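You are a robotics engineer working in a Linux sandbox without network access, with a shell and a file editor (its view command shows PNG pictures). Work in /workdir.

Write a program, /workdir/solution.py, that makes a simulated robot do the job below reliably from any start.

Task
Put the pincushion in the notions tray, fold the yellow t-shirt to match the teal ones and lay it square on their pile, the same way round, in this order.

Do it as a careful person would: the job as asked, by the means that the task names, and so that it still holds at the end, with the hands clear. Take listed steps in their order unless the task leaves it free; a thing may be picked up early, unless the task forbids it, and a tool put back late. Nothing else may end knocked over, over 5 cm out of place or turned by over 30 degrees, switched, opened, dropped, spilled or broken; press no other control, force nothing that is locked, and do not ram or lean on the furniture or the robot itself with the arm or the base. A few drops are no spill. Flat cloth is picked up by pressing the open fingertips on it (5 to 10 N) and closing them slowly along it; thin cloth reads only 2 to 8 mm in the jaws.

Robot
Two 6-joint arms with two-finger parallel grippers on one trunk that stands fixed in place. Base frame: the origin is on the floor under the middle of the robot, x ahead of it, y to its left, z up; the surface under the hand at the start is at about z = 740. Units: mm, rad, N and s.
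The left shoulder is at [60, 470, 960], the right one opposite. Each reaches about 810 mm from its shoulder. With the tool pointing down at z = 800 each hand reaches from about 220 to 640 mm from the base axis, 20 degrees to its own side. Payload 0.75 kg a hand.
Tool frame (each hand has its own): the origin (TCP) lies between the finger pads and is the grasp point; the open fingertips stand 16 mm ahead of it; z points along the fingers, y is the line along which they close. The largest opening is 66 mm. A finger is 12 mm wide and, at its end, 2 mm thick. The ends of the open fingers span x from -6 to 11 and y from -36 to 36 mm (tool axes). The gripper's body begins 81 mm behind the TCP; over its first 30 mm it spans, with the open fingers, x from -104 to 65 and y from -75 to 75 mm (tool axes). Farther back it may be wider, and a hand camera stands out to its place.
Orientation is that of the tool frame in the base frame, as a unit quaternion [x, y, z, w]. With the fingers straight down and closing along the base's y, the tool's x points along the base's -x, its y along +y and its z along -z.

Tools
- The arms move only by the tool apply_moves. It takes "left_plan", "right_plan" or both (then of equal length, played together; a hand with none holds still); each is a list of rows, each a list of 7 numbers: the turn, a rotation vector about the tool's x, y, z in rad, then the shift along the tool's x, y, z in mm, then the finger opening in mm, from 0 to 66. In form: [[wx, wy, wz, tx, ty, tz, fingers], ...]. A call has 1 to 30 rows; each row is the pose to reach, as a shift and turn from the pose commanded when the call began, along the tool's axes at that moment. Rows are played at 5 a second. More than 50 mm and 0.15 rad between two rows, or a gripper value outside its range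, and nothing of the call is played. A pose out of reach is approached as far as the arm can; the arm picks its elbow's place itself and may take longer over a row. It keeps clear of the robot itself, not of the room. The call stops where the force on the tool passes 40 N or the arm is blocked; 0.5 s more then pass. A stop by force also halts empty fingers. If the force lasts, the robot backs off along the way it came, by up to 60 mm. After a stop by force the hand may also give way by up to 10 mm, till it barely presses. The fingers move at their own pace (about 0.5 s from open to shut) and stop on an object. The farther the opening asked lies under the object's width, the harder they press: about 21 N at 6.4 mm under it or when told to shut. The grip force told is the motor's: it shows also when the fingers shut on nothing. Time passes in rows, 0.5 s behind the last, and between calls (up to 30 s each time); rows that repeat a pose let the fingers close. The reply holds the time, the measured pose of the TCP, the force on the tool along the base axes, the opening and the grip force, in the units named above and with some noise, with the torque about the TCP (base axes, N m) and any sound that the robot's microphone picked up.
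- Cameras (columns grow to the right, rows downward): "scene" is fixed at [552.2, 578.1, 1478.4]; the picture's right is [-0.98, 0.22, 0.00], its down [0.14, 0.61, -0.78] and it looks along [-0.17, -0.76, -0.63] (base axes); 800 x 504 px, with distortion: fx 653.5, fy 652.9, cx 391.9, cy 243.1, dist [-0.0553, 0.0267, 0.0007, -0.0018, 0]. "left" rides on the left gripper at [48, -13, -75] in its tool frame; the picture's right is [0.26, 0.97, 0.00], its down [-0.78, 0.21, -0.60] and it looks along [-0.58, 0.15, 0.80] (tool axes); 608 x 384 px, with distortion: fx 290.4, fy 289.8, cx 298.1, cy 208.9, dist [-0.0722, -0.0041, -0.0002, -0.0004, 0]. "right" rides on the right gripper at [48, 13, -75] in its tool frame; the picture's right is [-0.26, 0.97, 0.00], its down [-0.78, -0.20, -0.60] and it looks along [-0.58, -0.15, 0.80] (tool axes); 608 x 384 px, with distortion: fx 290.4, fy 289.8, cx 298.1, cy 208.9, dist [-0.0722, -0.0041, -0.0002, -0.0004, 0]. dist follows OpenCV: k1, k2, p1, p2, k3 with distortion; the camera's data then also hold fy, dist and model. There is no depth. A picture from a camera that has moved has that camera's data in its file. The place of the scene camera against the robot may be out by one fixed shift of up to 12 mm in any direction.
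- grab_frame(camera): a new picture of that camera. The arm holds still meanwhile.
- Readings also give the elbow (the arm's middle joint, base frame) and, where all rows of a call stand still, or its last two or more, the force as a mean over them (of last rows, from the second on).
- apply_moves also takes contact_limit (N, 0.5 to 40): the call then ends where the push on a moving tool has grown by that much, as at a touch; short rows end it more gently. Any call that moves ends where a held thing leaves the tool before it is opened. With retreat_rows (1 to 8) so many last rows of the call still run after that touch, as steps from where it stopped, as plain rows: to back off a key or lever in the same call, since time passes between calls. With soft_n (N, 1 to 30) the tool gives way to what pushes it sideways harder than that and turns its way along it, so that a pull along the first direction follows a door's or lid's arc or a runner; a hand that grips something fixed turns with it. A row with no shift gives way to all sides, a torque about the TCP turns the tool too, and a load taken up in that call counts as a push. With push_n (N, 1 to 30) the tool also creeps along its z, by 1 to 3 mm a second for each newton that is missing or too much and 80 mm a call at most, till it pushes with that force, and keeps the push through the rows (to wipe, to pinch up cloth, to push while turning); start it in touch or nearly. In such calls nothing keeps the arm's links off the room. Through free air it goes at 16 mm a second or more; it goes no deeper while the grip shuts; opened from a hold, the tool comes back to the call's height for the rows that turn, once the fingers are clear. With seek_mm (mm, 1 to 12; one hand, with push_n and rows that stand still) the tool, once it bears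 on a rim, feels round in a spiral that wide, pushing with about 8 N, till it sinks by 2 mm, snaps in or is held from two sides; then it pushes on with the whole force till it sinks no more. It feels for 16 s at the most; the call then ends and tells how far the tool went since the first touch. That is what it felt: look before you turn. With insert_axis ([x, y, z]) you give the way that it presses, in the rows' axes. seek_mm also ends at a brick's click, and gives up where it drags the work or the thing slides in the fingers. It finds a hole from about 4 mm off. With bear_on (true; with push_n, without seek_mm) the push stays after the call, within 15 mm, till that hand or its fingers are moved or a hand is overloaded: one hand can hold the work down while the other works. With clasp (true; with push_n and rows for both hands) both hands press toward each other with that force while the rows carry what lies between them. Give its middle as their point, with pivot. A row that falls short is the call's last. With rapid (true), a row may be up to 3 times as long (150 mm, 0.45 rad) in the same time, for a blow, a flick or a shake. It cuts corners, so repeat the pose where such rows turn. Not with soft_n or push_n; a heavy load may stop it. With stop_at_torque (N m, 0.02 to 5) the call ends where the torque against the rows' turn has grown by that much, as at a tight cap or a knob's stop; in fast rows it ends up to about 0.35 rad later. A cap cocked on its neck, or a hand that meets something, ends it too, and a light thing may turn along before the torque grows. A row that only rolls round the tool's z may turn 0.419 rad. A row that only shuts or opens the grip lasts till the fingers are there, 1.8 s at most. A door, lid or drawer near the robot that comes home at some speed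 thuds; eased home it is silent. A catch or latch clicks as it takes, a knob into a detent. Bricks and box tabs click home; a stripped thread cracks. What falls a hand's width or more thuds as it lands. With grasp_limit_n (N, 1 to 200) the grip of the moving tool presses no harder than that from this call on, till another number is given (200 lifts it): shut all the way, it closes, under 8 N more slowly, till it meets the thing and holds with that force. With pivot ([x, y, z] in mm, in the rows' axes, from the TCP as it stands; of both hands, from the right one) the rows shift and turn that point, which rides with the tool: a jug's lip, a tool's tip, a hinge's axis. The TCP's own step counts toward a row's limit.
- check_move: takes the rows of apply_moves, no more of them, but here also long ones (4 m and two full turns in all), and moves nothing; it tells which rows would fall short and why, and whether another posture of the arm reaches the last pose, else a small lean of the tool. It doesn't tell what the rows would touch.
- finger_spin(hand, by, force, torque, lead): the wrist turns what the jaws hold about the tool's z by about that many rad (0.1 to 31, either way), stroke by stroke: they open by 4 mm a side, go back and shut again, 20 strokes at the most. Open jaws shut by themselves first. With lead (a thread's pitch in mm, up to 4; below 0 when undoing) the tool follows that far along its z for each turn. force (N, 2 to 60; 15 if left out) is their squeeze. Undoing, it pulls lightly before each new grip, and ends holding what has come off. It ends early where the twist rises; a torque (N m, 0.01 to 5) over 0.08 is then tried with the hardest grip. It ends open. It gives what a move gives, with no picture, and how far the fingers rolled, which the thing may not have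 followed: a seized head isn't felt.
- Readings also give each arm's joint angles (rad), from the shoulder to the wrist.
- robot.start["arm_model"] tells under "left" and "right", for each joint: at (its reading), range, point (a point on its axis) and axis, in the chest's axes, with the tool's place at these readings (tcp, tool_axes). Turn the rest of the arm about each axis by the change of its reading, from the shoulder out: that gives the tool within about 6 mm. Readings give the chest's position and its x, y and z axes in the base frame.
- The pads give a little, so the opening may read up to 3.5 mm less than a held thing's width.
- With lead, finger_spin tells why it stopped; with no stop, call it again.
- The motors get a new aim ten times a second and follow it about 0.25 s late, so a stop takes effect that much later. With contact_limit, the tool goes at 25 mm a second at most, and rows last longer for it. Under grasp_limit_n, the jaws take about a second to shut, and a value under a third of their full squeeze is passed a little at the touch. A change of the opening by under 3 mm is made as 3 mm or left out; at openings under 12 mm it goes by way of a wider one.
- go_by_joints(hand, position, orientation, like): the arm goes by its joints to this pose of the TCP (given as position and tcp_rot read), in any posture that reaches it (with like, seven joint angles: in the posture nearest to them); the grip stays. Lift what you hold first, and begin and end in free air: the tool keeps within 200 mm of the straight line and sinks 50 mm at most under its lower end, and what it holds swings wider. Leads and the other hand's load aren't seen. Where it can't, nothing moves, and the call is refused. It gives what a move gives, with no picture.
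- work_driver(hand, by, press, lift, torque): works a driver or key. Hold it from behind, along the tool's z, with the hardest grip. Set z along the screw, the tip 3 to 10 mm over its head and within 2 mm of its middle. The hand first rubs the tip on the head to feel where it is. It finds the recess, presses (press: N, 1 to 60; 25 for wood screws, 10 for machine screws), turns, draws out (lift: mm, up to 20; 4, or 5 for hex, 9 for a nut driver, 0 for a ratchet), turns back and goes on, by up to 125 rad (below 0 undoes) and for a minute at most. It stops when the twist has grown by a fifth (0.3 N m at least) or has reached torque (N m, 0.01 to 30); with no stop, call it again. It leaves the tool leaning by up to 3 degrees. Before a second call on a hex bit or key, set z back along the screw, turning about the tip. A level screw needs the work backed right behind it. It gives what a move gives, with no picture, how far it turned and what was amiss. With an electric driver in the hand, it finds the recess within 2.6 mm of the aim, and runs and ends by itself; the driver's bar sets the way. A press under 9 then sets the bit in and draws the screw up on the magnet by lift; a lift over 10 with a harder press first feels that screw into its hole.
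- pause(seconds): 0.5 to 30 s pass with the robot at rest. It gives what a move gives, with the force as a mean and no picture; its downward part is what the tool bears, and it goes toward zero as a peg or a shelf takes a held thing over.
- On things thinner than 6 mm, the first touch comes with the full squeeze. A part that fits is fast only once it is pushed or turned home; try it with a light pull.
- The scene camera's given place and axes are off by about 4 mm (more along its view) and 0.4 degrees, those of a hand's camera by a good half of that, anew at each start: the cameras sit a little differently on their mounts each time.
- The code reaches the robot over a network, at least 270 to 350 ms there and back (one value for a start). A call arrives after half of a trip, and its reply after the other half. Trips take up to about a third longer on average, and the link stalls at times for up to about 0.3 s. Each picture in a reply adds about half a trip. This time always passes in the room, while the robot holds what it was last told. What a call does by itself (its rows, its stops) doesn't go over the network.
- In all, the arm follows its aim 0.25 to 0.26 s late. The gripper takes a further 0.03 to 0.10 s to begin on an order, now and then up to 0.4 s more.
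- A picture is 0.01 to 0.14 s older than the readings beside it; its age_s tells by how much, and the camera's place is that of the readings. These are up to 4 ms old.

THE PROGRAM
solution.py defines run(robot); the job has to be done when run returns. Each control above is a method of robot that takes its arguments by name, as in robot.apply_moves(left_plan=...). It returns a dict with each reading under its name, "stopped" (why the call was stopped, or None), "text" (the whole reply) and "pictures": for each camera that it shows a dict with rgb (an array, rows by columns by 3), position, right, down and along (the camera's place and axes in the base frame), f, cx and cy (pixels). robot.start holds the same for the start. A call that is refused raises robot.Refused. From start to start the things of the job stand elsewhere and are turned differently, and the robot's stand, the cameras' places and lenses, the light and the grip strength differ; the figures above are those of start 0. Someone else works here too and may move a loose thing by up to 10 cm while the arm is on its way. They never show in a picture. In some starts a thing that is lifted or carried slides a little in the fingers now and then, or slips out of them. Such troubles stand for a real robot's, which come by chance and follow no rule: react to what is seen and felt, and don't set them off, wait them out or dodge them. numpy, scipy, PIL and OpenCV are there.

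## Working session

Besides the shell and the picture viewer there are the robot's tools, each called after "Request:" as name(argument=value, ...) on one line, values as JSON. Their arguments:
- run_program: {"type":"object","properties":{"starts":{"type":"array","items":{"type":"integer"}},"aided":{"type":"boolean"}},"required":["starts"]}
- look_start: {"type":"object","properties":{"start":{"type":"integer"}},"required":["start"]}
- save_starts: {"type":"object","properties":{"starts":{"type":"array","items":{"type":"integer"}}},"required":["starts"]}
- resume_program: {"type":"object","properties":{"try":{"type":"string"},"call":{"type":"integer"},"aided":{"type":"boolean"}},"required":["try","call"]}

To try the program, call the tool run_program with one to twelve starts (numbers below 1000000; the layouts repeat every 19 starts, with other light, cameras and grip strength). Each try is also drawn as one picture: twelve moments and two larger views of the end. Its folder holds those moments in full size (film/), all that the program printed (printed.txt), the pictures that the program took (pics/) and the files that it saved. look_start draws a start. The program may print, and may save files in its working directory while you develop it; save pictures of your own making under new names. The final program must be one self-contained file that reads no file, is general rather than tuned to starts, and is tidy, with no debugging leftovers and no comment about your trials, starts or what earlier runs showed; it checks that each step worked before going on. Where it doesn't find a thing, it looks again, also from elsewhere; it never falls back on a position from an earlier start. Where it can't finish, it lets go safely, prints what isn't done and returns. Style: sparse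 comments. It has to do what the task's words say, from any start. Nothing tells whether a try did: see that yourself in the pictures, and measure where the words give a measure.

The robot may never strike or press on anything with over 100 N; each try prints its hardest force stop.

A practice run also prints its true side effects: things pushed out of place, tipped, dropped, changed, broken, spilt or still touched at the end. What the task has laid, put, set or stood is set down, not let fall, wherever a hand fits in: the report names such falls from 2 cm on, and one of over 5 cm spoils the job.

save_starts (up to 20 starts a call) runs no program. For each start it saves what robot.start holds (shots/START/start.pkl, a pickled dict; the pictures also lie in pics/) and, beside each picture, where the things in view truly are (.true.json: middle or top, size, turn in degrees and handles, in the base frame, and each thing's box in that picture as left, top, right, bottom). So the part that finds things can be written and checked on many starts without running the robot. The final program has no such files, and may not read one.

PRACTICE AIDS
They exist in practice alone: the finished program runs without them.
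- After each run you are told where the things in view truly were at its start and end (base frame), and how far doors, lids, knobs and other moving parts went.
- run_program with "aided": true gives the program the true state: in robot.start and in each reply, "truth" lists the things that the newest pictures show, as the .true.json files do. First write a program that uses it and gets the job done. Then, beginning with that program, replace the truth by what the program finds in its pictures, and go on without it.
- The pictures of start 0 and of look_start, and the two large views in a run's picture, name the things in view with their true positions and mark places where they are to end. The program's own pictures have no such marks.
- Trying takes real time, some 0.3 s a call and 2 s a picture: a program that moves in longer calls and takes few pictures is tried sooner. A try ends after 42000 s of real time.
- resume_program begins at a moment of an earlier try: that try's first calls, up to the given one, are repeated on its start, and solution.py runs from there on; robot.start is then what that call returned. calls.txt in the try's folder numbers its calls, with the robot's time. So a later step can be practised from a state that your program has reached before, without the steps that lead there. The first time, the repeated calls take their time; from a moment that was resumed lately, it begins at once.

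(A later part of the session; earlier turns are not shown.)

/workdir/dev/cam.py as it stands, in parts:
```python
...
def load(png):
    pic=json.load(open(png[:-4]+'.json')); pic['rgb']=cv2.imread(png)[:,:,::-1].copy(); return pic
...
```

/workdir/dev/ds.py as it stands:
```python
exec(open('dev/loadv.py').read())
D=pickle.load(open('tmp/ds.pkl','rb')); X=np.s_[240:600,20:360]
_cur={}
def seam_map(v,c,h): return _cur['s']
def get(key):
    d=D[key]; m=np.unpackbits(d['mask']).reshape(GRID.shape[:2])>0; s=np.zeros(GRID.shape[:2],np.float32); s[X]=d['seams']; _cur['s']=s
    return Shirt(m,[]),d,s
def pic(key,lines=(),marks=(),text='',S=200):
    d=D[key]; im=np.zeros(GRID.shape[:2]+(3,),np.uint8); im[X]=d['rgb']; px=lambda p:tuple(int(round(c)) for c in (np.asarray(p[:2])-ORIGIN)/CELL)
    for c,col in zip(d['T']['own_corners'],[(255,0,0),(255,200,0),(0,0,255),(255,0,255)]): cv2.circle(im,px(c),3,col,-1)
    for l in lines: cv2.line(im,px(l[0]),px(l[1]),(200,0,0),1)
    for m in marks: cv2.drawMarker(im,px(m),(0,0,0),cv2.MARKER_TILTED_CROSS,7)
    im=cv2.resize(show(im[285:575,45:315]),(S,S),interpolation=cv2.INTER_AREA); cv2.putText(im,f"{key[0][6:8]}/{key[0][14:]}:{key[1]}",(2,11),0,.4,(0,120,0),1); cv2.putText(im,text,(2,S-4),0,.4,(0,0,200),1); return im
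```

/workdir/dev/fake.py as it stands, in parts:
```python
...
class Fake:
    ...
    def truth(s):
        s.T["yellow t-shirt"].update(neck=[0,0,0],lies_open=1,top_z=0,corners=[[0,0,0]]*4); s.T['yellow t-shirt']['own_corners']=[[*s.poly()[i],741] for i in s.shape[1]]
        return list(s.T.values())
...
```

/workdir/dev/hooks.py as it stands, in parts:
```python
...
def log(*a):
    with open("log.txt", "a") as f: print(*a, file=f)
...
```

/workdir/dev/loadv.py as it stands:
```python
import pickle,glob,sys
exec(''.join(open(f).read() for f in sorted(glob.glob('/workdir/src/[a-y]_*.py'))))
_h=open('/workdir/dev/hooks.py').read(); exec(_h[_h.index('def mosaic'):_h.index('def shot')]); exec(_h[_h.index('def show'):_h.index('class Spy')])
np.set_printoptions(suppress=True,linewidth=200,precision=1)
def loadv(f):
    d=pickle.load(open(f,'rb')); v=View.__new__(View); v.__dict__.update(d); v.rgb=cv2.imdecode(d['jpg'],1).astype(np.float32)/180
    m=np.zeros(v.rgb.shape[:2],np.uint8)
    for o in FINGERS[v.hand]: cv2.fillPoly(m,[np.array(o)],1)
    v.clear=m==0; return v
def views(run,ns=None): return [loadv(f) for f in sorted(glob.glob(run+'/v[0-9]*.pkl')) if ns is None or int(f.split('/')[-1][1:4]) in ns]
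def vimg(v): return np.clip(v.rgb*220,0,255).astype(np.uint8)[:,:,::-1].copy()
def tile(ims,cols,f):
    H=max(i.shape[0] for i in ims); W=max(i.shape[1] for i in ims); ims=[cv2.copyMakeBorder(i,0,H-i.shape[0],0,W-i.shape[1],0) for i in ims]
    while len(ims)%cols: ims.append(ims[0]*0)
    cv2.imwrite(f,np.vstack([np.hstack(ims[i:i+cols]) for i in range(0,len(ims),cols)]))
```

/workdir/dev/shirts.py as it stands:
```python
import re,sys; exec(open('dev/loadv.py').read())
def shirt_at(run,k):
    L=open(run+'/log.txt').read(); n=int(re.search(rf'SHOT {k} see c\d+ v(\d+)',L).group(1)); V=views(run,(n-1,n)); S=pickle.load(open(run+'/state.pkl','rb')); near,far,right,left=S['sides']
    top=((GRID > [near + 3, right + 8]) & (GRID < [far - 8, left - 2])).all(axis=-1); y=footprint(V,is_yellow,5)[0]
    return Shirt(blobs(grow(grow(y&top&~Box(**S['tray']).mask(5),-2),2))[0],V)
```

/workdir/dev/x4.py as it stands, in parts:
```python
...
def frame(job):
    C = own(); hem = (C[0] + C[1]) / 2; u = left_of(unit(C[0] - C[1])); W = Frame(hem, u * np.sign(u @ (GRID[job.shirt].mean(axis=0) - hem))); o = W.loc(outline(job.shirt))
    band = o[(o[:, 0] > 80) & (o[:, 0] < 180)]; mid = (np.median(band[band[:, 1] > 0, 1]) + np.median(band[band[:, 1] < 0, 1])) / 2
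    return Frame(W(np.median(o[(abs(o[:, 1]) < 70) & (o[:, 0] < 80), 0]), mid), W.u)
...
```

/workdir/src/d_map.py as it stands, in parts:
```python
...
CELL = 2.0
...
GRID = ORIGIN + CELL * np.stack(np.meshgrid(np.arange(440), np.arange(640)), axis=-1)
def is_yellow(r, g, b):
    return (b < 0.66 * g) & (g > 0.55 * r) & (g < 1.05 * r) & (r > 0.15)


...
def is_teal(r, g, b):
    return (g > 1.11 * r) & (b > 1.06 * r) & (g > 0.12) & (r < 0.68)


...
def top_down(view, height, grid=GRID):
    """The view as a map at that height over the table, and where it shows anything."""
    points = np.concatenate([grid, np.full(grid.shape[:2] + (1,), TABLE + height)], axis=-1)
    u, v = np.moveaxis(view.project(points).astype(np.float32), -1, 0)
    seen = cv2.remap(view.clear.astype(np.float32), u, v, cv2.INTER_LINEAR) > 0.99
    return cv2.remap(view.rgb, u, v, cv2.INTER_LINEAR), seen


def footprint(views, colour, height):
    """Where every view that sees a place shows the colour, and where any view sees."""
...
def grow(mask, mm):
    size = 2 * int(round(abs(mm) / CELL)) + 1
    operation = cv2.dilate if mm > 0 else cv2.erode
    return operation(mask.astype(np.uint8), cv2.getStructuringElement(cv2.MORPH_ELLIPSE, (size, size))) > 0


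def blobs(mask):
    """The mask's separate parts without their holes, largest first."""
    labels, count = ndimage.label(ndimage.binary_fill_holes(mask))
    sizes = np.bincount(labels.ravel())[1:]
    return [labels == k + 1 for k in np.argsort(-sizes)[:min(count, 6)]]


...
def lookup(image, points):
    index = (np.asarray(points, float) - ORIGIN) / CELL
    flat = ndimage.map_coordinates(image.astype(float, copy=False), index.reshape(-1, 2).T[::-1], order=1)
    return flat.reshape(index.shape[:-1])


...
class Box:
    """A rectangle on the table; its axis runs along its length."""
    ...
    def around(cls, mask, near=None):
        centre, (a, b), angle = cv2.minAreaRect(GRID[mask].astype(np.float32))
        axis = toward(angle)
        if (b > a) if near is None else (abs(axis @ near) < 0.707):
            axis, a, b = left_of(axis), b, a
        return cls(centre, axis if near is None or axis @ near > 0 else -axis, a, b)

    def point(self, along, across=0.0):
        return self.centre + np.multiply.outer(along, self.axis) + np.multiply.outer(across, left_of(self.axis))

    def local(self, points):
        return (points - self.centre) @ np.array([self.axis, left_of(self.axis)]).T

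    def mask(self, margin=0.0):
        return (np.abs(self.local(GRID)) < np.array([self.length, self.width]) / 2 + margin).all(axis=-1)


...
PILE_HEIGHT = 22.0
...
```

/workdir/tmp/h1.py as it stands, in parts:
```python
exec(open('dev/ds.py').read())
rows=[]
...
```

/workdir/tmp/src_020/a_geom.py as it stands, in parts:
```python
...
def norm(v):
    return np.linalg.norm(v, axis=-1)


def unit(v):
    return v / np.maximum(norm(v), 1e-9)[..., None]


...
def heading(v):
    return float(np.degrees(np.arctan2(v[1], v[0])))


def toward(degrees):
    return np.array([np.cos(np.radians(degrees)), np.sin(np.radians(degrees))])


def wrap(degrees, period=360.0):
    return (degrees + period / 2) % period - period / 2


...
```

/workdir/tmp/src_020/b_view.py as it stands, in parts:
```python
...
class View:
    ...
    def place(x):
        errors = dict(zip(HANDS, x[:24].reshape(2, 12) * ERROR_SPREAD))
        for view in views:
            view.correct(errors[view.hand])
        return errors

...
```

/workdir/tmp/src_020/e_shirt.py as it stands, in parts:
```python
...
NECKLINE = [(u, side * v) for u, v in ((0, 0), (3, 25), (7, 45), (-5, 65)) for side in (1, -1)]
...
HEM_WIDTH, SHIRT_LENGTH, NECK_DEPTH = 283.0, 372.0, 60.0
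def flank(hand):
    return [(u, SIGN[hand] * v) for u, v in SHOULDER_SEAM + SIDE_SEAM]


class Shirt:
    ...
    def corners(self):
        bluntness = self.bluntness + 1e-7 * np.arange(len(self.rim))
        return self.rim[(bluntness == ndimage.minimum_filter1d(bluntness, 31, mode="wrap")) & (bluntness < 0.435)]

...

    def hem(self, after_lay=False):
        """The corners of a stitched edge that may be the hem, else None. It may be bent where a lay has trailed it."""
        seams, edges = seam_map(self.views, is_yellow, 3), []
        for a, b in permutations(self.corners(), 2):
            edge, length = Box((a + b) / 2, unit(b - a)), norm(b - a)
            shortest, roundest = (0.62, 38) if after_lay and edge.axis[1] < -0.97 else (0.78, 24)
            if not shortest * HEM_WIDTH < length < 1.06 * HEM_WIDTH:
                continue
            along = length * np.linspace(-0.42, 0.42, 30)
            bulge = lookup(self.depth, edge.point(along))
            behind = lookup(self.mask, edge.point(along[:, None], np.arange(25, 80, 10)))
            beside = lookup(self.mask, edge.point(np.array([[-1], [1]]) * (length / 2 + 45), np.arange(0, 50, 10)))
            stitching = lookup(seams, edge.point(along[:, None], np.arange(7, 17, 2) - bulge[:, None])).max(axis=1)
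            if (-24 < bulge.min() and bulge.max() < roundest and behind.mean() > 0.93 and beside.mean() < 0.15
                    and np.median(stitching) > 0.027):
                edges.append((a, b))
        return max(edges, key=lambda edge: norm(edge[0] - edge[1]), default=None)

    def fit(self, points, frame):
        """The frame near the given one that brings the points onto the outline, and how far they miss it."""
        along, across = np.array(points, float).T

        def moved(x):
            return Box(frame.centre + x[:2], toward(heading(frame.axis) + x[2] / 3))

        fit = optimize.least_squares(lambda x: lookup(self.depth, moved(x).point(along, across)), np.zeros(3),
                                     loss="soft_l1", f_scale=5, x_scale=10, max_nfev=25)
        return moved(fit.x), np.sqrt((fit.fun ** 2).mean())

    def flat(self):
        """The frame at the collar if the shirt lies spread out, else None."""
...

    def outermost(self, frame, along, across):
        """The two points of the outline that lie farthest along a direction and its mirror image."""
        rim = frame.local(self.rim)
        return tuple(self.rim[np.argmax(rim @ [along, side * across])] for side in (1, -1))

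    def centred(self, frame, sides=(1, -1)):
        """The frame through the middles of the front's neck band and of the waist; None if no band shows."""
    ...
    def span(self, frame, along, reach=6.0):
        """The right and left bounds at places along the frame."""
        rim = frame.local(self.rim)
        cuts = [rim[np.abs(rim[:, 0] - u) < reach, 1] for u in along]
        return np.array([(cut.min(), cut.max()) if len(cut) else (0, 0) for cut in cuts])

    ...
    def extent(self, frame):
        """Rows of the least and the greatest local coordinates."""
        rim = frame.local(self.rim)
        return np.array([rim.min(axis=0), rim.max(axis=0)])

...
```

View /workdir/tmp/a.png

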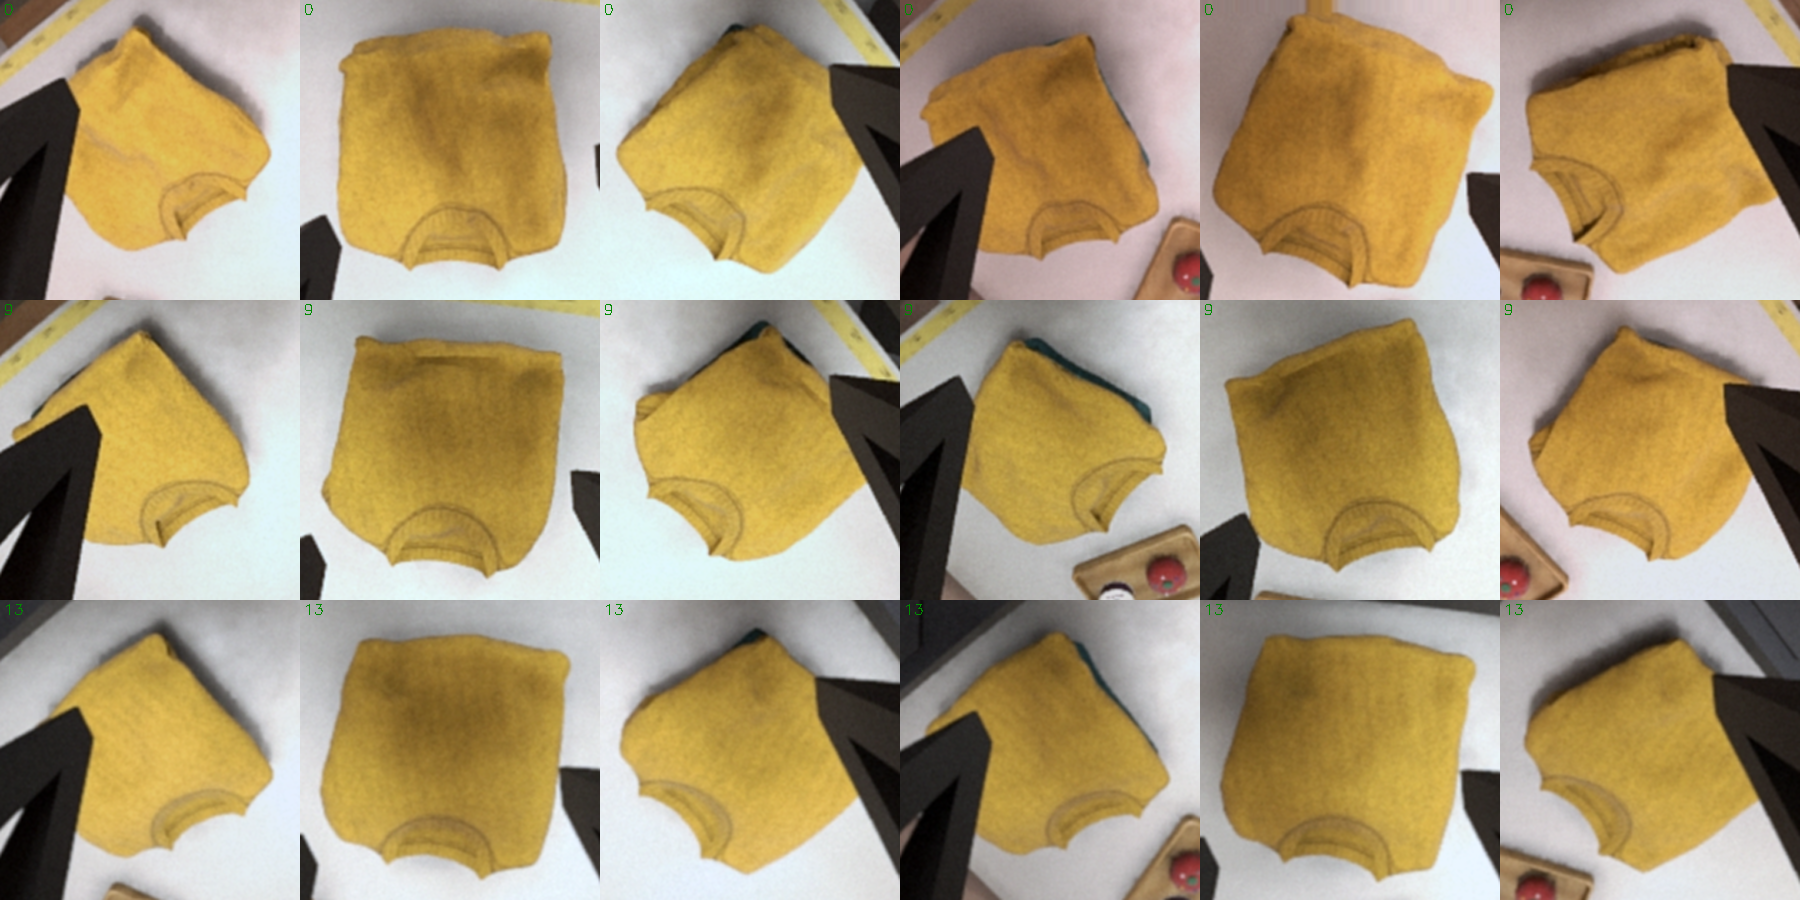

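```bash
cd /workdir; cat > tmp/f1.py <<'E'
exec(open('dev/ds.py').read())
rows=[]
for key in D:
    if key[0][5:8]<'019': continue
    S,d,seams=get(key); F=S.flat()
    if F is None or F.axis[0]<.9: continue
    front=S.centred(F)
    if front is None: continue
    _,miss=S.fit(NECKLINE+flank('left')+flank('right'),F)
    C=front.local(np.array(d['T']['own_corners'])[:,:2]); sp=S.span(front,np.arange(-340,-190,20)); w=np.diff(sp)[:,0]
    ext=S.extent(front); a,b=front.local(np.array(S.outermost(front,-1,1)))
    g=front.point(np.arange(-335,-90,2.)[:,None],np.arange(-115,116,2.)); sm=lookup(seams,g)
    rgb=np.zeros(GRID.shape[:2],np.float32); rgb[X]=d['rgb'][...,1]; sh=np.log(lookup(rgb,g)+10); ridge=cv2.GaussianBlur(sh,(0,0),7)-cv2.GaussianBlur(sh,(0,0),2)
    rows.append(dict(key=key,last=d['last'],miss=miss,wmin=w.min(),off=np.abs(sp.mean(1)).max(),skew=a[0]-b[0],hw=a[1]-b[1],L=np.ptp(ext[:,0]),sl=ext[1,1],sr=-ext[0,1],wr=np.percentile(ridge,99)*100,head=heading(front.axis),tw=C[1,1]-C[0,1],ts=C[1,0]-C[0,0],dh=wrap(heading(front.axis)-heading(F.axis))))
rows.sort(key=lambda r:r['wr']); pickle.dump(rows,open('tmp/flats.pkl','wb'))
ims=[pic(r['key'],text=f"{'*' if r['last'] else ''}r{r['wr']:.1f} m{r['miss']:.1f} w{r['wmin']:.0f} s{r['skew']:.0f} L{r['L']:.0f}",S=190) for r in rows]
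tile(ims,10,'tmp/a.png'); print(len(rows))
E
python3 tmp/f1.py
```

```text
40
```

View /workdir/tmp/a.png

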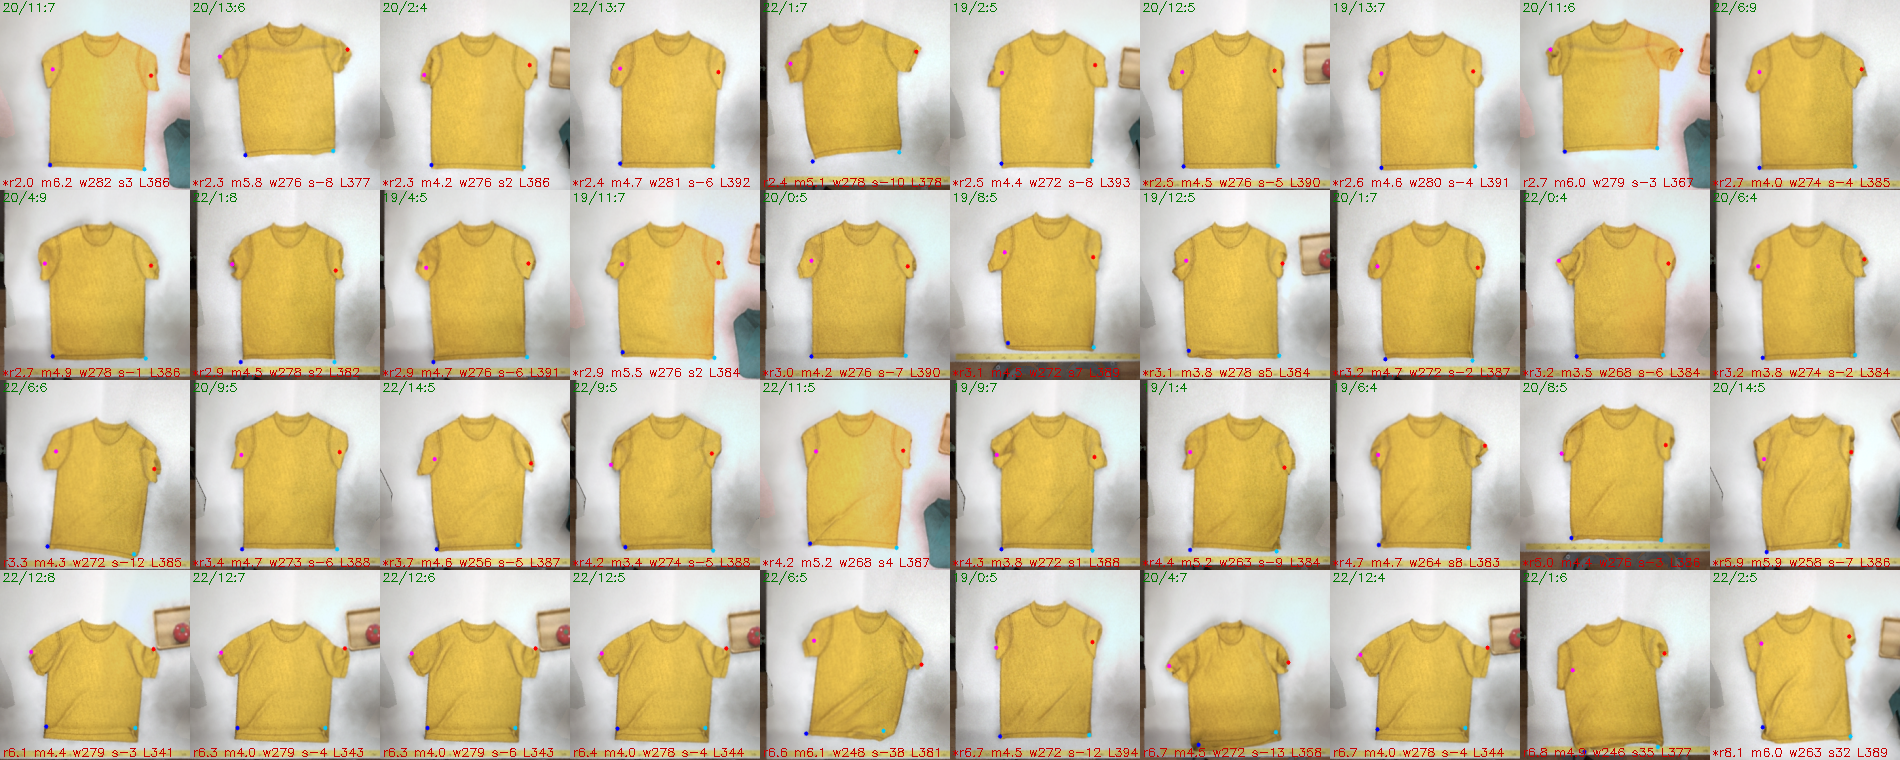

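```bash
cd /workdir; cp -r src tmp/src_022; python3 - <<'E'
import re
p='src/e_shirt.py'; s=open(p).read()
old=s[s.index("    def hem(self"):s.index("    def fit(self")]
new='''    def hem(self, after_lay=False):
        """The corners of a stitched edge that may be the hem, else None. A lay may have left it bent."""
        seams, edges = seam_map(self.views, is_yellow, 3), []
        for a, b in permutations(self.corners(), 2):
            edge, length = Box((a + b) / 2, unit(b - a)), norm(b - a)
            shortest, roundest = (0.62, 38) if after_lay and edge.axis[1] < -0.97 else (0.78, 24)
            if not shortest * HEM_WIDTH < length < 1.06 * HEM_WIDTH:
                continue
            along = length * np.linspace(-0.42, 0.42, 30)
            bulge = lookup(self.depth, edge.point(along))
            uneven = np.abs(np.polyval(np.polyfit(along, bulge, 2), along) - bulge).max()
            behind = lookup(self.mask, edge.point(along[:, None], np.arange(25, 80, 10)))
            beside = lookup(self.mask, edge.point(np.array([[-1], [1]]) * (length / 2 + 45), np.arange(0, 50, 10)))
            stitching = lookup(seams, edge.point(along[:, None], np.arange(7, 17, 2) - bulge[:, None])).max(axis=1)
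            if (-24 < bulge.min() and bulge.max() < roundest and uneven < 9 and behind.mean() > 0.93
                    and beside.mean() < 0.15 and (np.percentile(stitching, [20, 50]) > [0.016, 0.027]).all()):
                edges.append((a, b))
        return max(edges, key=lambda edge: norm(edge[0] - edge[1]), default=None)

'''
s=s.replace(old,new)
s=s.replace('''    def outermost(self''','''    def wrinkles(self, frame):
        """The contrast of the deepest creases in the spread shirt's body."""
        grid, depths = frame.point(np.arange(-335, -90, CELL)[:, None], np.arange(-115, 116, CELL)), []
        for view in self.views:
            rgb, seen = top_down(view, 3, grid)
            shade = np.log(rgb[..., 1] + 0.05)
            ridge = cv2.GaussianBlur(shade, (0, 0), 7) - cv2.GaussianBlur(shade, (0, 0), 2)
            depths.append(ridge[grow(seen & is_yellow(*np.moveaxis(rgb, -1, 0)), -20)])
        return np.percentile(np.concatenate(depths), 99)

    def outermost(self''')
open(p,'w').write(s)
E
cat > tmp/f2.py <<'E'
exec(open('dev/shirts.py').read())
for r in pickle.load(open('tmp/flats.pkl','rb')):
    S=shirt_at(*r['key']); F=S.centred(S.flat()); print(f"{r['wr']:.1f}/{100*S.wrinkles(F):.1f}",end=' ')
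E
python3 tmp/f2.py
```

```text
2.0/2.1 2.3/2.2 2.3/2.2 2.4/2.4 2.4/2.5 2.5/2.4 2.5/2.5 2.6/2.5 2.7/2.4 2.7/2.7 2.7/2.7 2.9/2.8 2.9/2.8 2.9/3.0 3.0/3.0 3.1/2.9 3.1/3.1 3.2/3.1 3.2/3.2 3.2/3.1 3.3/3.1 3.4/3.3 3.7/3.8 4.2/3.9 4.2/4.8 4.3/4.2 4.4/4.2 4.7/4.5 5.0/4.6 5.9/6.9 6.1/5.3 6.3/5.8 6.3/5.7 6.4/5.9 6.6/6.6 6.7/6.5 6.7/6.5 6.7/5.9 6.8/6.6 8.1/7.8 
```

```bash
cd /workdir; grep -h "PILE" runs/021_start*/log.txt runs/022_start*/log.txt | grep -v goal | cut -c1-150 | head -50; grep -n "PILE home" -B8 runs/022_start14/log.txt | cut -c1-170; ls runs/022_start14/v* | tail -4
```

```text
PILE home ([386.0, -475.0], -6.6, 201, 180) [([393.0, -470.0], -7.0), ([385.0, -476.0], -10.0)]
PILE there ([369.0, -292.0], 7.8, 200, 180) [([375.0, -290.0], 8.0), ([371.0, -296.0], 7.0)]
PILE back ([382.0, -474.0], -9.0, 198, 177) [([388.0, -471.0], -9.0), ([384.0, -469.0], -9.0)]
PILE home ([355.0, -444.0], -9.0, 201, 181) [([354.0, -443.0], -10.0), ([346.0, -450.0], -12.0)]
PILE there ([361.0, -290.0], 5.4, 199, 182) [([361.0, -288.0], 6.0), ([356.0, -294.0], 4.0)]
PILE back ([362.0, -437.0], -11.7, 198, 173) [([358.0, -440.0], -11.0), ([355.0, -438.0], -11.0)]
PILE home ([338.0, -447.0], 14.0, 201, 180) [([338.0, -443.0], 14.0), ([334.0, -447.0], 11.0)]
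PILE there ([348.0, -293.0], 11.8, 201, 182) [([348.0, -290.0], 12.0), ([343.0, -298.0], 10.0)]
PILE back ([365.0, -437.0], 10.8, 199, 176) [([363.0, -437.0], 12.0), ([360.0, -433.0], 11.0)]
PILE home ([326.0, -548.0], 9.2, 202, 182) [([324.0, -542.0], 9.0), ([320.0, -546.0], 7.0)]
PILE there ([347.0, -332.0], 10.0, 203, 184) [([344.0, -326.0], 11.0), ([339.0, -333.0], 10.0)]
PILE back ([316.0, -558.0], -1.3, 199, 178) [([314.0, -556.0], -1.0), ([309.0, -557.0], -1.0)]
PILE home ([335.0, -438.0], -5.4, 199, 180) [([332.0, -437.0], -6.0), ([325.0, -443.0], -8.0)]
PILE there ([353.0, -297.0], 8.4, 202, 180) [([349.0, -292.0], 10.0), ([345.0, -299.0], 8.0)]
PILE back ([340.0, -433.0], -7.6, 195, 171) [([335.0, -435.0], -7.0), ([334.0, -434.0], -7.0)]
PILE home ([392.0, -422.0], 23.0, 202, 180) [([391.0, -417.0], 23.0), ([388.0, -421.0], 20.0)]
PILE there ([363.0, -291.0], 15.3, 202, 181) [([362.0, -287.0], 15.0), ([358.0, -295.0], 14.0)]
PILE back ([401.0, -417.0], 20.9, 199, 177) [([399.0, -413.0], 20.0), ([394.0, -409.0], 20.0)]
PILE home ([385.0, -476.0], -7.8, 200, 183) [([393.0, -470.0], -7.0), ([385.0, -476.0], -10.0)]
PILE there ([359.0, -192.0], 11.8, 201, 180) [([367.0, -192.0], 12.0), ([362.0, -198.0], 11.0)]
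PILE back ([385.0, -476.0], -7.8, 200, 183) [([385.0, -472.0], -12.0), ([378.0, -468.0], -10.0)]
PILE home ([371.0, -390.0], 19.7, 203, 183) [([365.0, -385.0], 20.0), ([362.0, -390.0], 18.0)]
PILE there ([370.0, -183.0], -0.0, 200, 182) [([364.0, -177.0], 0.0), ([361.0, -186.0], -1.0)]
PILE back ([371.0, -390.0], 19.7, 203, 183) [([367.0, -382.0], 19.0), ([365.0, -377.0], 18.0)]
PILE home ([297.0, -264.0], 3.8, 197, 180) [([299.0, -260.0], 4.0), ([295.0, -267.0], 1.0)]
PILE there ([299.0, -165.0], 0.0, 198, 182) [([301.0, -161.0], 2.0), ([295.0, -171.0], 1.0)]
PILE back ([297.0, -264.0], 3.8, 197, 180) [([294.0, -254.0], 2.0), ([290.0, -251.0], 2.0)]
PILE home ([310.0, -427.0], -0.0, 200, 178) [([316.0, -424.0], 1.0), ([312.0, -431.0], -1.0)]
PILE there ([340.0, -181.0], -0.0, 200, 182) [([345.0, -176.0], 2.0), ([341.0, -187.0], -1.0)]
PILE back ([310.0, -427.0], -0.0, 200, 178) [([313.0, -422.0], -1.0), ([316.0, -420.0], -2.0)]
PILE home ([373.0, -328.0], -101.8, 182, 200) [([375.0, -326.0], -12.0), ([366.0, -332.0], -14.0)]
PILE home ([317.0, -316.0], 14.3, 202, 182) [([327.0, -316.0], 15.0), ([323.0, -320.0], 12.0)]
PILE there ([313.0, -166.0], 1.3, 200, 182) [([325.0, -167.0], 2.0), ([320.0, -177.0], 0.0)]
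PILE back ([317.0, -316.0], 14.3, 202, 182) [([325.0, -324.0], 11.0), ([321.0, -312.0], 10.0)]
PILE home ([357.0, -454.0], 14.3, 204, 185) [([363.0, -457.0], 14.0), ([359.0, -461.0], 11.0)]
PILE there ([353.0, -183.0], -0.0, 202, 182) [([359.0, -183.0], 1.0), ([354.0, -192.0], -1.0)]
PILE back ([357.0, -454.0], 14.3, 204, 185) [([363.0, -456.0], 14.0), ([360.0, -448.0], 12.0)]
PILE home ([392.0, -423.0], 23.7, 202, 181) [([391.0, -417.0], 23.0), ([388.0, -421.0], 20.0)]
PILE there ([360.0, -176.0], -0.0, 200, 180) [([359.0, -176.0], 1.0), ([354.0, -185.0], -1.0)]
PILE back ([392.0, -423.0], 23.7, 202, 181) [([388.0, -421.0], 21.0), ([385.0, -416.0], 21.0)]
118-< tuck_side True
119-  c105 t=245.0 w=2309 | l [329, 178, 1137, -3, -18, -11, 66] err [-1.3 -1.2  2. ] F [-1  0 -4] op 65.6 | r [345, -142, 1150, -19, -19, 21, 66] err [ 1.4 -0.4 -0.4] F 
120-SHOT 7 see c107 v37 {'own_corners': [[258.0, 31.0, 742.0], [270.0, -12.0, 746.0], [549.0, 64.0, 741.0], [553.0, 9.0, 759.0]], 'neck': [626.0, 38.0, 742.0], 'lies_open
121-  area 59048.0 hem None flat None
122-NOTE strip [629.   34.6] 3.6 [148.1 152.  154.2 156.2 160.  158.2 160.2 160.2 162.2 160.1 162.  164.2 164.2 164.2] [-377.9  -83.5   10.1   83.9]
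123-  c108 t=248.6 w=2314 | l [260, 260, 1100, -30, 0, 0, 66] err [-0.2  0.6  2. ] F [ 4 -4  4] op 65.6 
124-  c109 t=250.8 w=2316 | r [282, -331, 1040, 0, -12, 0, 66] err [2.  0.6 0.4] F [4 2 3] op 66.0 
125-  c111 t=254.1 w=2319 | r [314, -400, 1040, 50, -8, -9, 66] err [-0.5  0.1  0. ] F [4 2 2] op 66.0 
126:PILE home ([373.0, -328.0], -101.8, 182, 200) [([375.0, -326.0], -12.0), ([366.0, -332.0], -14.0)]
runs/022_start14/v036_left.pkl
runs/022_start14/v037_right.pkl
runs/022_start14/v038_right.pkl
runs/022_start14/v039_right.pkl
```

```bash
cd /workdir; cat > tmp/p1.py <<'E'
import re; exec(open('dev/loadv.py').read())
ims=[]; out=[]
for run in sorted(glob.glob('runs/02[12]_start*')):
    L=open(run+'/log.txt').read(); S=pickle.load(open(run+'/state.pkl','rb')) if glob.glob(run+'/state.pkl') else None
    if S is None: continue
    near,far,right,left=S['sides']; top=((GRID > [near + 3, right + 8]) & (GRID < [far - 8, left - 2])).all(axis=-1)
    sets=[('survey',None)]
    calls=[int(re.findall(r'  c(\d+) t=',L[:m.start()])[-1]) for m in re.finditer('PILE (home|there)',L)]
    allv=[(pickle.load(open(f,'rb'))['call'],f) for f in sorted(glob.glob(run+'/v[0-9]*.pkl'))]
    for c in calls:
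        V=[loadv(f) for k,f in allv if k<=c+1][-2:]; t=V[-1].truth['teal_top']; P=Box(t['centre'][:2],toward(t['yaw']+90),199,180)
        teal,known=footprint(V,is_teal,PILE_HEIGHT-4); part=blobs(grow(grow(teal&top,-4),4))[0]; box=Box.around(part,near=P.axis); seams=seam_map(V,is_teal,PILE_HEIGHT); seams2=seam_map(V,is_teal,40)
        e=[[1e4*(s[Box(box.centre+58*end,end,50,80).mask()]**2).mean() for end in (box.axis,-box.axis)] for s in (seams,seams2)]
        print(run[5:],np.array(e).ravel().round(1),P.local(box.centre),round(wrap(heading(box.axis)-heading(P.axis)),1),round(box.length),round(box.width))
        g=P.point(*np.meshgrid(np.arange(130,-130,-1.),np.arange(130,-130,-1.),indexing='ij'))
        if len(ims)<14: ims.append(np.clip(top_down(V[0],40,g)[0]*330,0,255).astype(np.uint8)[:,:,::-1].copy())
tile(ims,7,'tmp/a.png')
E
python3 tmp/p1.py
```

```text
022_start0 [10.5  1.1 13.4  1.2] [-7.5 -6.5] -0.8 200 183
022_start0 [ 8.6  1.2 12.1  1.4] [-7.3  1.6] -0.2 200 180
022_start1 [10.6  1.6 12.3  1.4] [ 4.2 -6.9] -0.3 203 183
022_start1 [10.3  1.8 11.8  1.7] [ 6. -6.] 0.0 200 182
022_start11 [9.3 1.3 9.4 1.1] [-2.4 -3.5] -0.2 197 180
022_start11 [9.9 1.2 9.4 1. ] [-2.1 -3.9] -2.0 198 182
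022_start13 [ 9.6  0.9 11.5  0.7] [-6.1 -2.9] -1.0 200 178
022_start13 [8.6 1.6 9.9 1.4] [-5.2 -5.8] -2.0 200 184
022_start14 [10.4  1.  11.   0.8] [-1.7 -2.6] 0.2 200 182
022_start14 [10.4  1.  11.   0.8] [-1.7 -2.6] 0.2 200 182
022_start2 [ 8.5  1.3 10.1  1.1] [-9.6  2.1] -0.7 202 182
022_start2 [8.4 1.  9.9 1. ] [-11.7   1.3] -0.7 200 182
022_start6 [10.7  1.4 13.   1.2] [-5.3  4.1] 0.3 204 185
022_start6 [11.4  2.1 11.4  1.9] [-6.   0.1] -1.0 202 182
022_start9 [10.7  1.3 13.5  1.3] [-1.4 -6.1] 0.7 202 181
022_start9 [10.6  1.4 11.8  1.5] [ 1. -0.] -1.0 200 180
```

View /workdir/tmp/a.png

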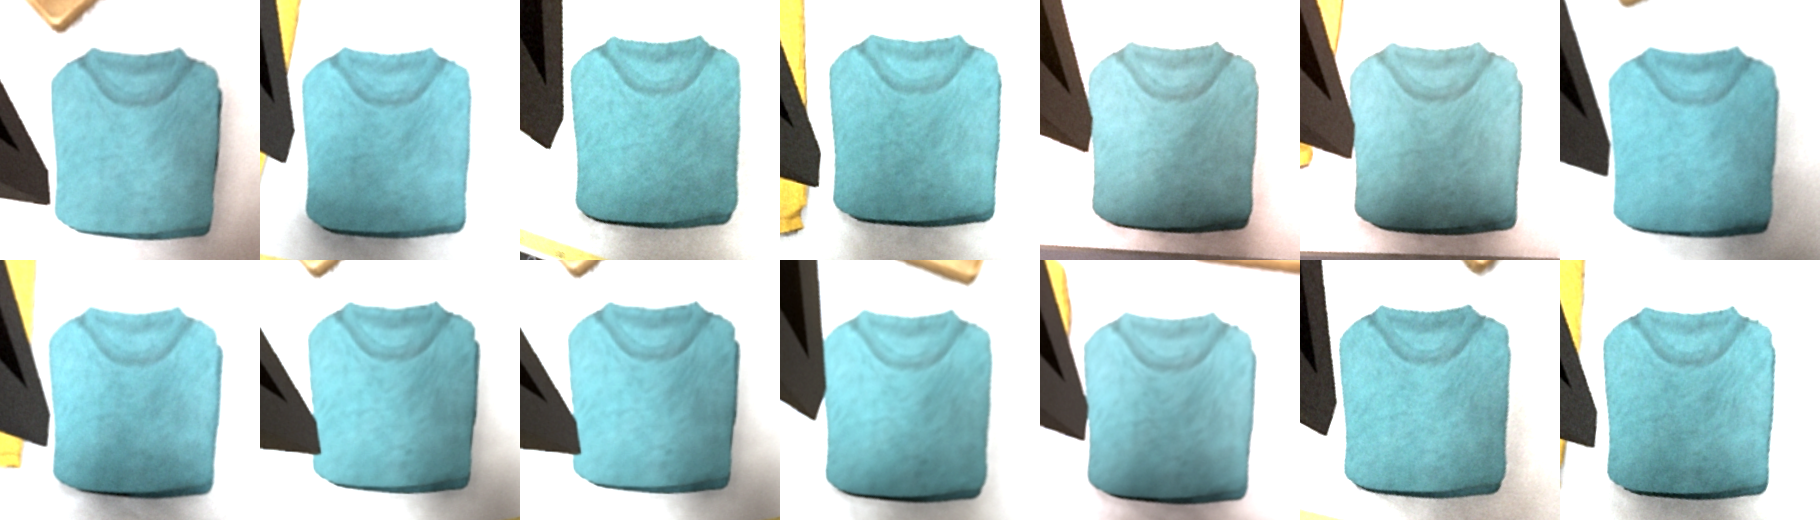

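```bash
cd /workdir; cat > tmp/p2.py <<'E'
import re; exec(open('dev/loadv.py').read())
for run in ('runs/022_start0','runs/022_start13','runs/022_start9','runs/022_start6'):
    L=open(run+'/log.txt').read(); c=[int(re.findall(r'  c(\d+) t=',L[:m.start()])[-1]) for m in re.finditer('PILE (home|there)',L)][0]
    allv=[(pickle.load(open(f,'rb'))['call'],f) for f in sorted(glob.glob(run+'/v[0-9]*.pkl'))]
    V=[loadv(f) for k,f in allv if k<=c+1][-2:]; t=V[-1].truth['teal_top']; P=Box(t['centre'][:2],toward(t['yaw']+90),199,180)
    g=P.point(*np.meshgrid(np.arange(130,-130,-1.),np.arange(130,-130,-1.),indexing='ij')); print(run,[v.place.round() for v in V])
    for h in (10,20,30,40,50):
        A=[top_down(v,h,g)[0] for v in V]; sh=[np.log(a[...,1]+.05) for a in A]; r=[(cv2.GaussianBlur(s,(0,0),5)-cv2.GaussianBlur(s,(0,0),1.5)) for s in sh]
        m=cv2.matchTemplate(r[0][50:125,70:190],r[1][62:113,82:178],cv2.TM_CCOEFF_NORMED); k=np.unravel_index(m.argmax(),m.shape)
        M=[is_teal(*np.moveaxis(a,-1,0)) for a in A]; both=M[0]&M[1]
        print('  ',h,np.array(k)-12,round(m.max(),2),'width',both[120:170].sum(1).mean().round(),'length',both[:,90:170].sum(0).max())
E
python3 tmp/p2.py; python3 - <<'E'
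import json,glob
d=json.load(open(sorted(glob.glob('/workdir/shots/0/pics/*scene*.true.json')+glob.glob('/workdir/shots/0/*scene*.true.json'))[0]))
for t in (d if isinstance(d,list) else d.get('things',d)):
    if 'teal' in str(t): print(t)
E
```

```text
runs/022_start0 [array([ 267., -459., 1137.]), array([ 301., -554., 1139.])]
   10 [-4  4] 0.95 width 176.0 length 201
   20 [-3  2] 0.95 width 172.0 length 195
   30 [-1 -1] 0.95 width 165.0 length 191
   40 [ 0 -3] 0.96 width 159.0 length 185
   50 [ 1 -6] 0.97 width 152.0 length 179
runs/022_start13 [array([ 202., -412., 1137.]), array([ 221., -508., 1137.])]
   10 [-1  7] 0.95 width 174.0 length 203
   20 [-1  4] 0.95 width 171.0 length 196
   30 [0 1] 0.95 width 167.0 length 191
   40 [ 0 -1] 0.95 width 160.0 length 186
   50 [ 1 -4] 0.97 width 153.0 length 180
runs/022_start9 [array([ 273., -409., 1137.]), array([ 306., -503., 1140.])]
   10 [-1  7] 0.94 width 173.0 length 202
   20 [-1  4] 0.93 width 171.0 length 197
   30 [-1  2] 0.93 width 166.0 length 191
   40 [-1 -1] 0.94 width 159.0 length 186
   50 [-2 -4] 0.95 width 152.0 length 180
runs/022_start6 [array([ 236., -442., 1134.]), array([ 268., -535., 1138.])]
   10 [-1  8] 0.91 width 175.0 length 207
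   20 [0 5] 0.92 width 173.0 length 202
   30 [0 2] 0.92 width 169.0 length 197
   40 [ 0 -1] 0.92 width 162.0 length 192
   50 [ 1 -3] 0.93 width 156.0 length 186
{'name': 'folded teal t-shirt', 'centre': [393.0, -470.0, 770.0], 'size': [180.0, 199.0, 20.0], 'yaw': -97.0, 'tilt': 0, 'foot_top_z': [760.0, 781.0], 'box': [308, 154, 408, 212]}
{'name': 'folded teal t-shirt', 'centre': [385.0, -476.0, 750.0], 'size': [180.0, 199.0, 20.0], 'yaw': -100.0, 'tilt': 0, 'foot_top_z': [737.0, 762.0], 'box': [310, 163, 410, 218]}
```

```bash
cd /workdir; for r in runs/0{18,19,20,21,22}_start*; do [ -f $r/log.txt ] && grep -H -A1 "TEXT" $r/log.txt | grep -v "^--" | cut -c1-330; done | head -40; echo; grep -c "held False" runs/0{19,20,22}_start*/log.txt | grep -v ":0"; grep -h GAP runs/0{19,20,22}_start*/log.txt | sort | uniq -c; grep -c "> take_cushion" runs/022_start*/log.txt | tr '\n' ' '
```

```text
runs/018_start9/log.txt:  TEXT ['left hand out of reach, approached as far as the arm can: row 7 (row 7: joint 2 at its end (1 is at the shoulder); short by 5.0 mm and 0.0 rad)']
runs/018_start9/log.txt-  c98 t=201.6 w=750 | l [641, 16, 751, -38, 37, -29, 30] err [0. 0. 0.] F [ 3 -3  8] op 29.9 left hand out of reach, approached as far as the arm can
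runs/019_start12/log.txt:  TEXT ['the right forearm leant on something, up to 51 N', 'hardest press of base, trunk or arm so far: 40 N']
runs/019_start12/log.txt-  c139 t=291.6 w=2526 | r [327, -449, 813, 4, -6, 57, 44] err [0. 0. 0.] F [ 3  1 -2] op 44.3 stopped in row 13 (right hand): the arm was blocked (forearm on something outside); the commanded pose is now the measured one
runs/019_start12/log.txt:  TEXT ['hardest press of base, trunk or arm so far: 40 N']
runs/019_start12/log.txt-  c140 t=295.4 w=2534 | r [247, -373, 1040, 0, -12, 0, 66] err [3.2 0.5 1.3] F [-4 -2 -5] op 65.7 
runs/019_start12/log.txt:  TEXT ['hardest press of base, trunk or arm so far: 40 N']
runs/019_start12/log.txt-  c142 t=298.5 w=2537 | r [279, -442, 1040, 50, -8, -9, 66] err [1.2 1.1 2.5] F [-4  0 -3] op 65.7 
runs/019_start12/log.txt:  TEXT ['hardest press of base, trunk or arm so far: 40 N']
runs/019_start12/log.txt-  c144 t=301.2 w=2539 | r [314, -367, 1070, 20, -11, -4, 66] err [ 0.5 -0.4  2.5] F [-5 -3 -4] op 65.7 
runs/019_start12/log.txt:  TEXT ['hardest press of base, trunk or arm so far: 40 N']
runs/019_start12/log.txt-  c146 t=304.5 w=2541 | r [300, -540, 1070, 80, -2, -12, 66] err [-2.3  0.5  3. ] F [6 0 3] op 65.7 
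runs/019_start12/log.txt:  TEXT ['hardest press of base, trunk or arm so far: 40 N']
runs/019_start12/log.txt-  c148 t=309.0 w=2545 | r [264, -229, 1070, -20, -11, 4, 66] err [ 7.6  0.4 -0.7] F [-4 -4 -4] op 65.7 
runs/019_start8/log.txt:  TEXT ['the right forearm leant on something, up to 29 N']
runs/019_start8/log.txt-  c125 t=267.7 w=2343 | r [415, -452, 821, 2, -2, 55, 0] err [0. 0. 0.] F [ 4 -1 -2] op 8.2 stopped in row 9 (right hand): the arm was blocked; the commanded pose is now the measured one
runs/019_start8/log.txt:  TEXT ['the right forearm leant on something, up to 28 N']
runs/019_start8/log.txt-  c128 t=270.4 w=2390 | r [420, -453, 811, 3, -1, 55, 34] err [0. 0. 0.] F [ 3 -1 -2] op 33.7 stopped in row 5 (right hand): the arm was blocked; the commanded pose is now the measured one
runs/019_start8/log.txt:  TEXT ['the right forearm leant on something, up to 7 N']
runs/019_start8/log.txt-  c129 t=273.3 w=2420 | r [330, -399, 1040, 0, -12, 0, 66] err [1.4 0.6 7.5] F [ 0 -1 -4] op 65.6 
runs/020_start12/log.txt:  TEXT ["right hand out of reach, approached as far as the arm can: row 4 (row 4: the arm would meet the robot's body; short by 6.0 mm and 0.07 rad)"]
runs/020_start12/log.txt-  c135 t=303.2 w=2523 | r [221, -266, 815, 88, -3, -25, 66] err [0. 0. 0.] F [ 3  5 -3] op 65.7 right hand out of reach, approached as far as the arm can

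runs/019_start8/log.txt:1
runs/020_start14/log.txt:2
runs/022_start1/log.txt:1
runs/022_start12/log.txt:4
runs/022_start3/log.txt:1
runs/022_start4/log.txt:1
runs/022_start6/log.txt:1
runs/022_start8/log.txt:1
      1   GAP 12
      1   GAP 13
      2   GAP 14
      1   GAP 15
      4   GAP 16
      3   GAP 17
      6   GAP 18
      6   GAP 19
      5   GAP 20
      5   GAP 21
      8   GAP 22
      5   GAP 23
      8   GAP 24
      6   GAP 25
runs/022_start0/log.txt:1 runs/022_start1/log.txt:1 runs/022_start11/log.txt:2 runs/022_start12/log.txt:2 runs/022_start13/log.txt:2 runs/022_start14/log.txt:2 runs/022_start2/log.txt:1 runs/022_start3/log.txt:1 runs/022_start4/log.txt:1 runs/022_start6/log.txt:2 runs/022_start8/log.txt:1 runs/022_start9/log.txt:2 
```

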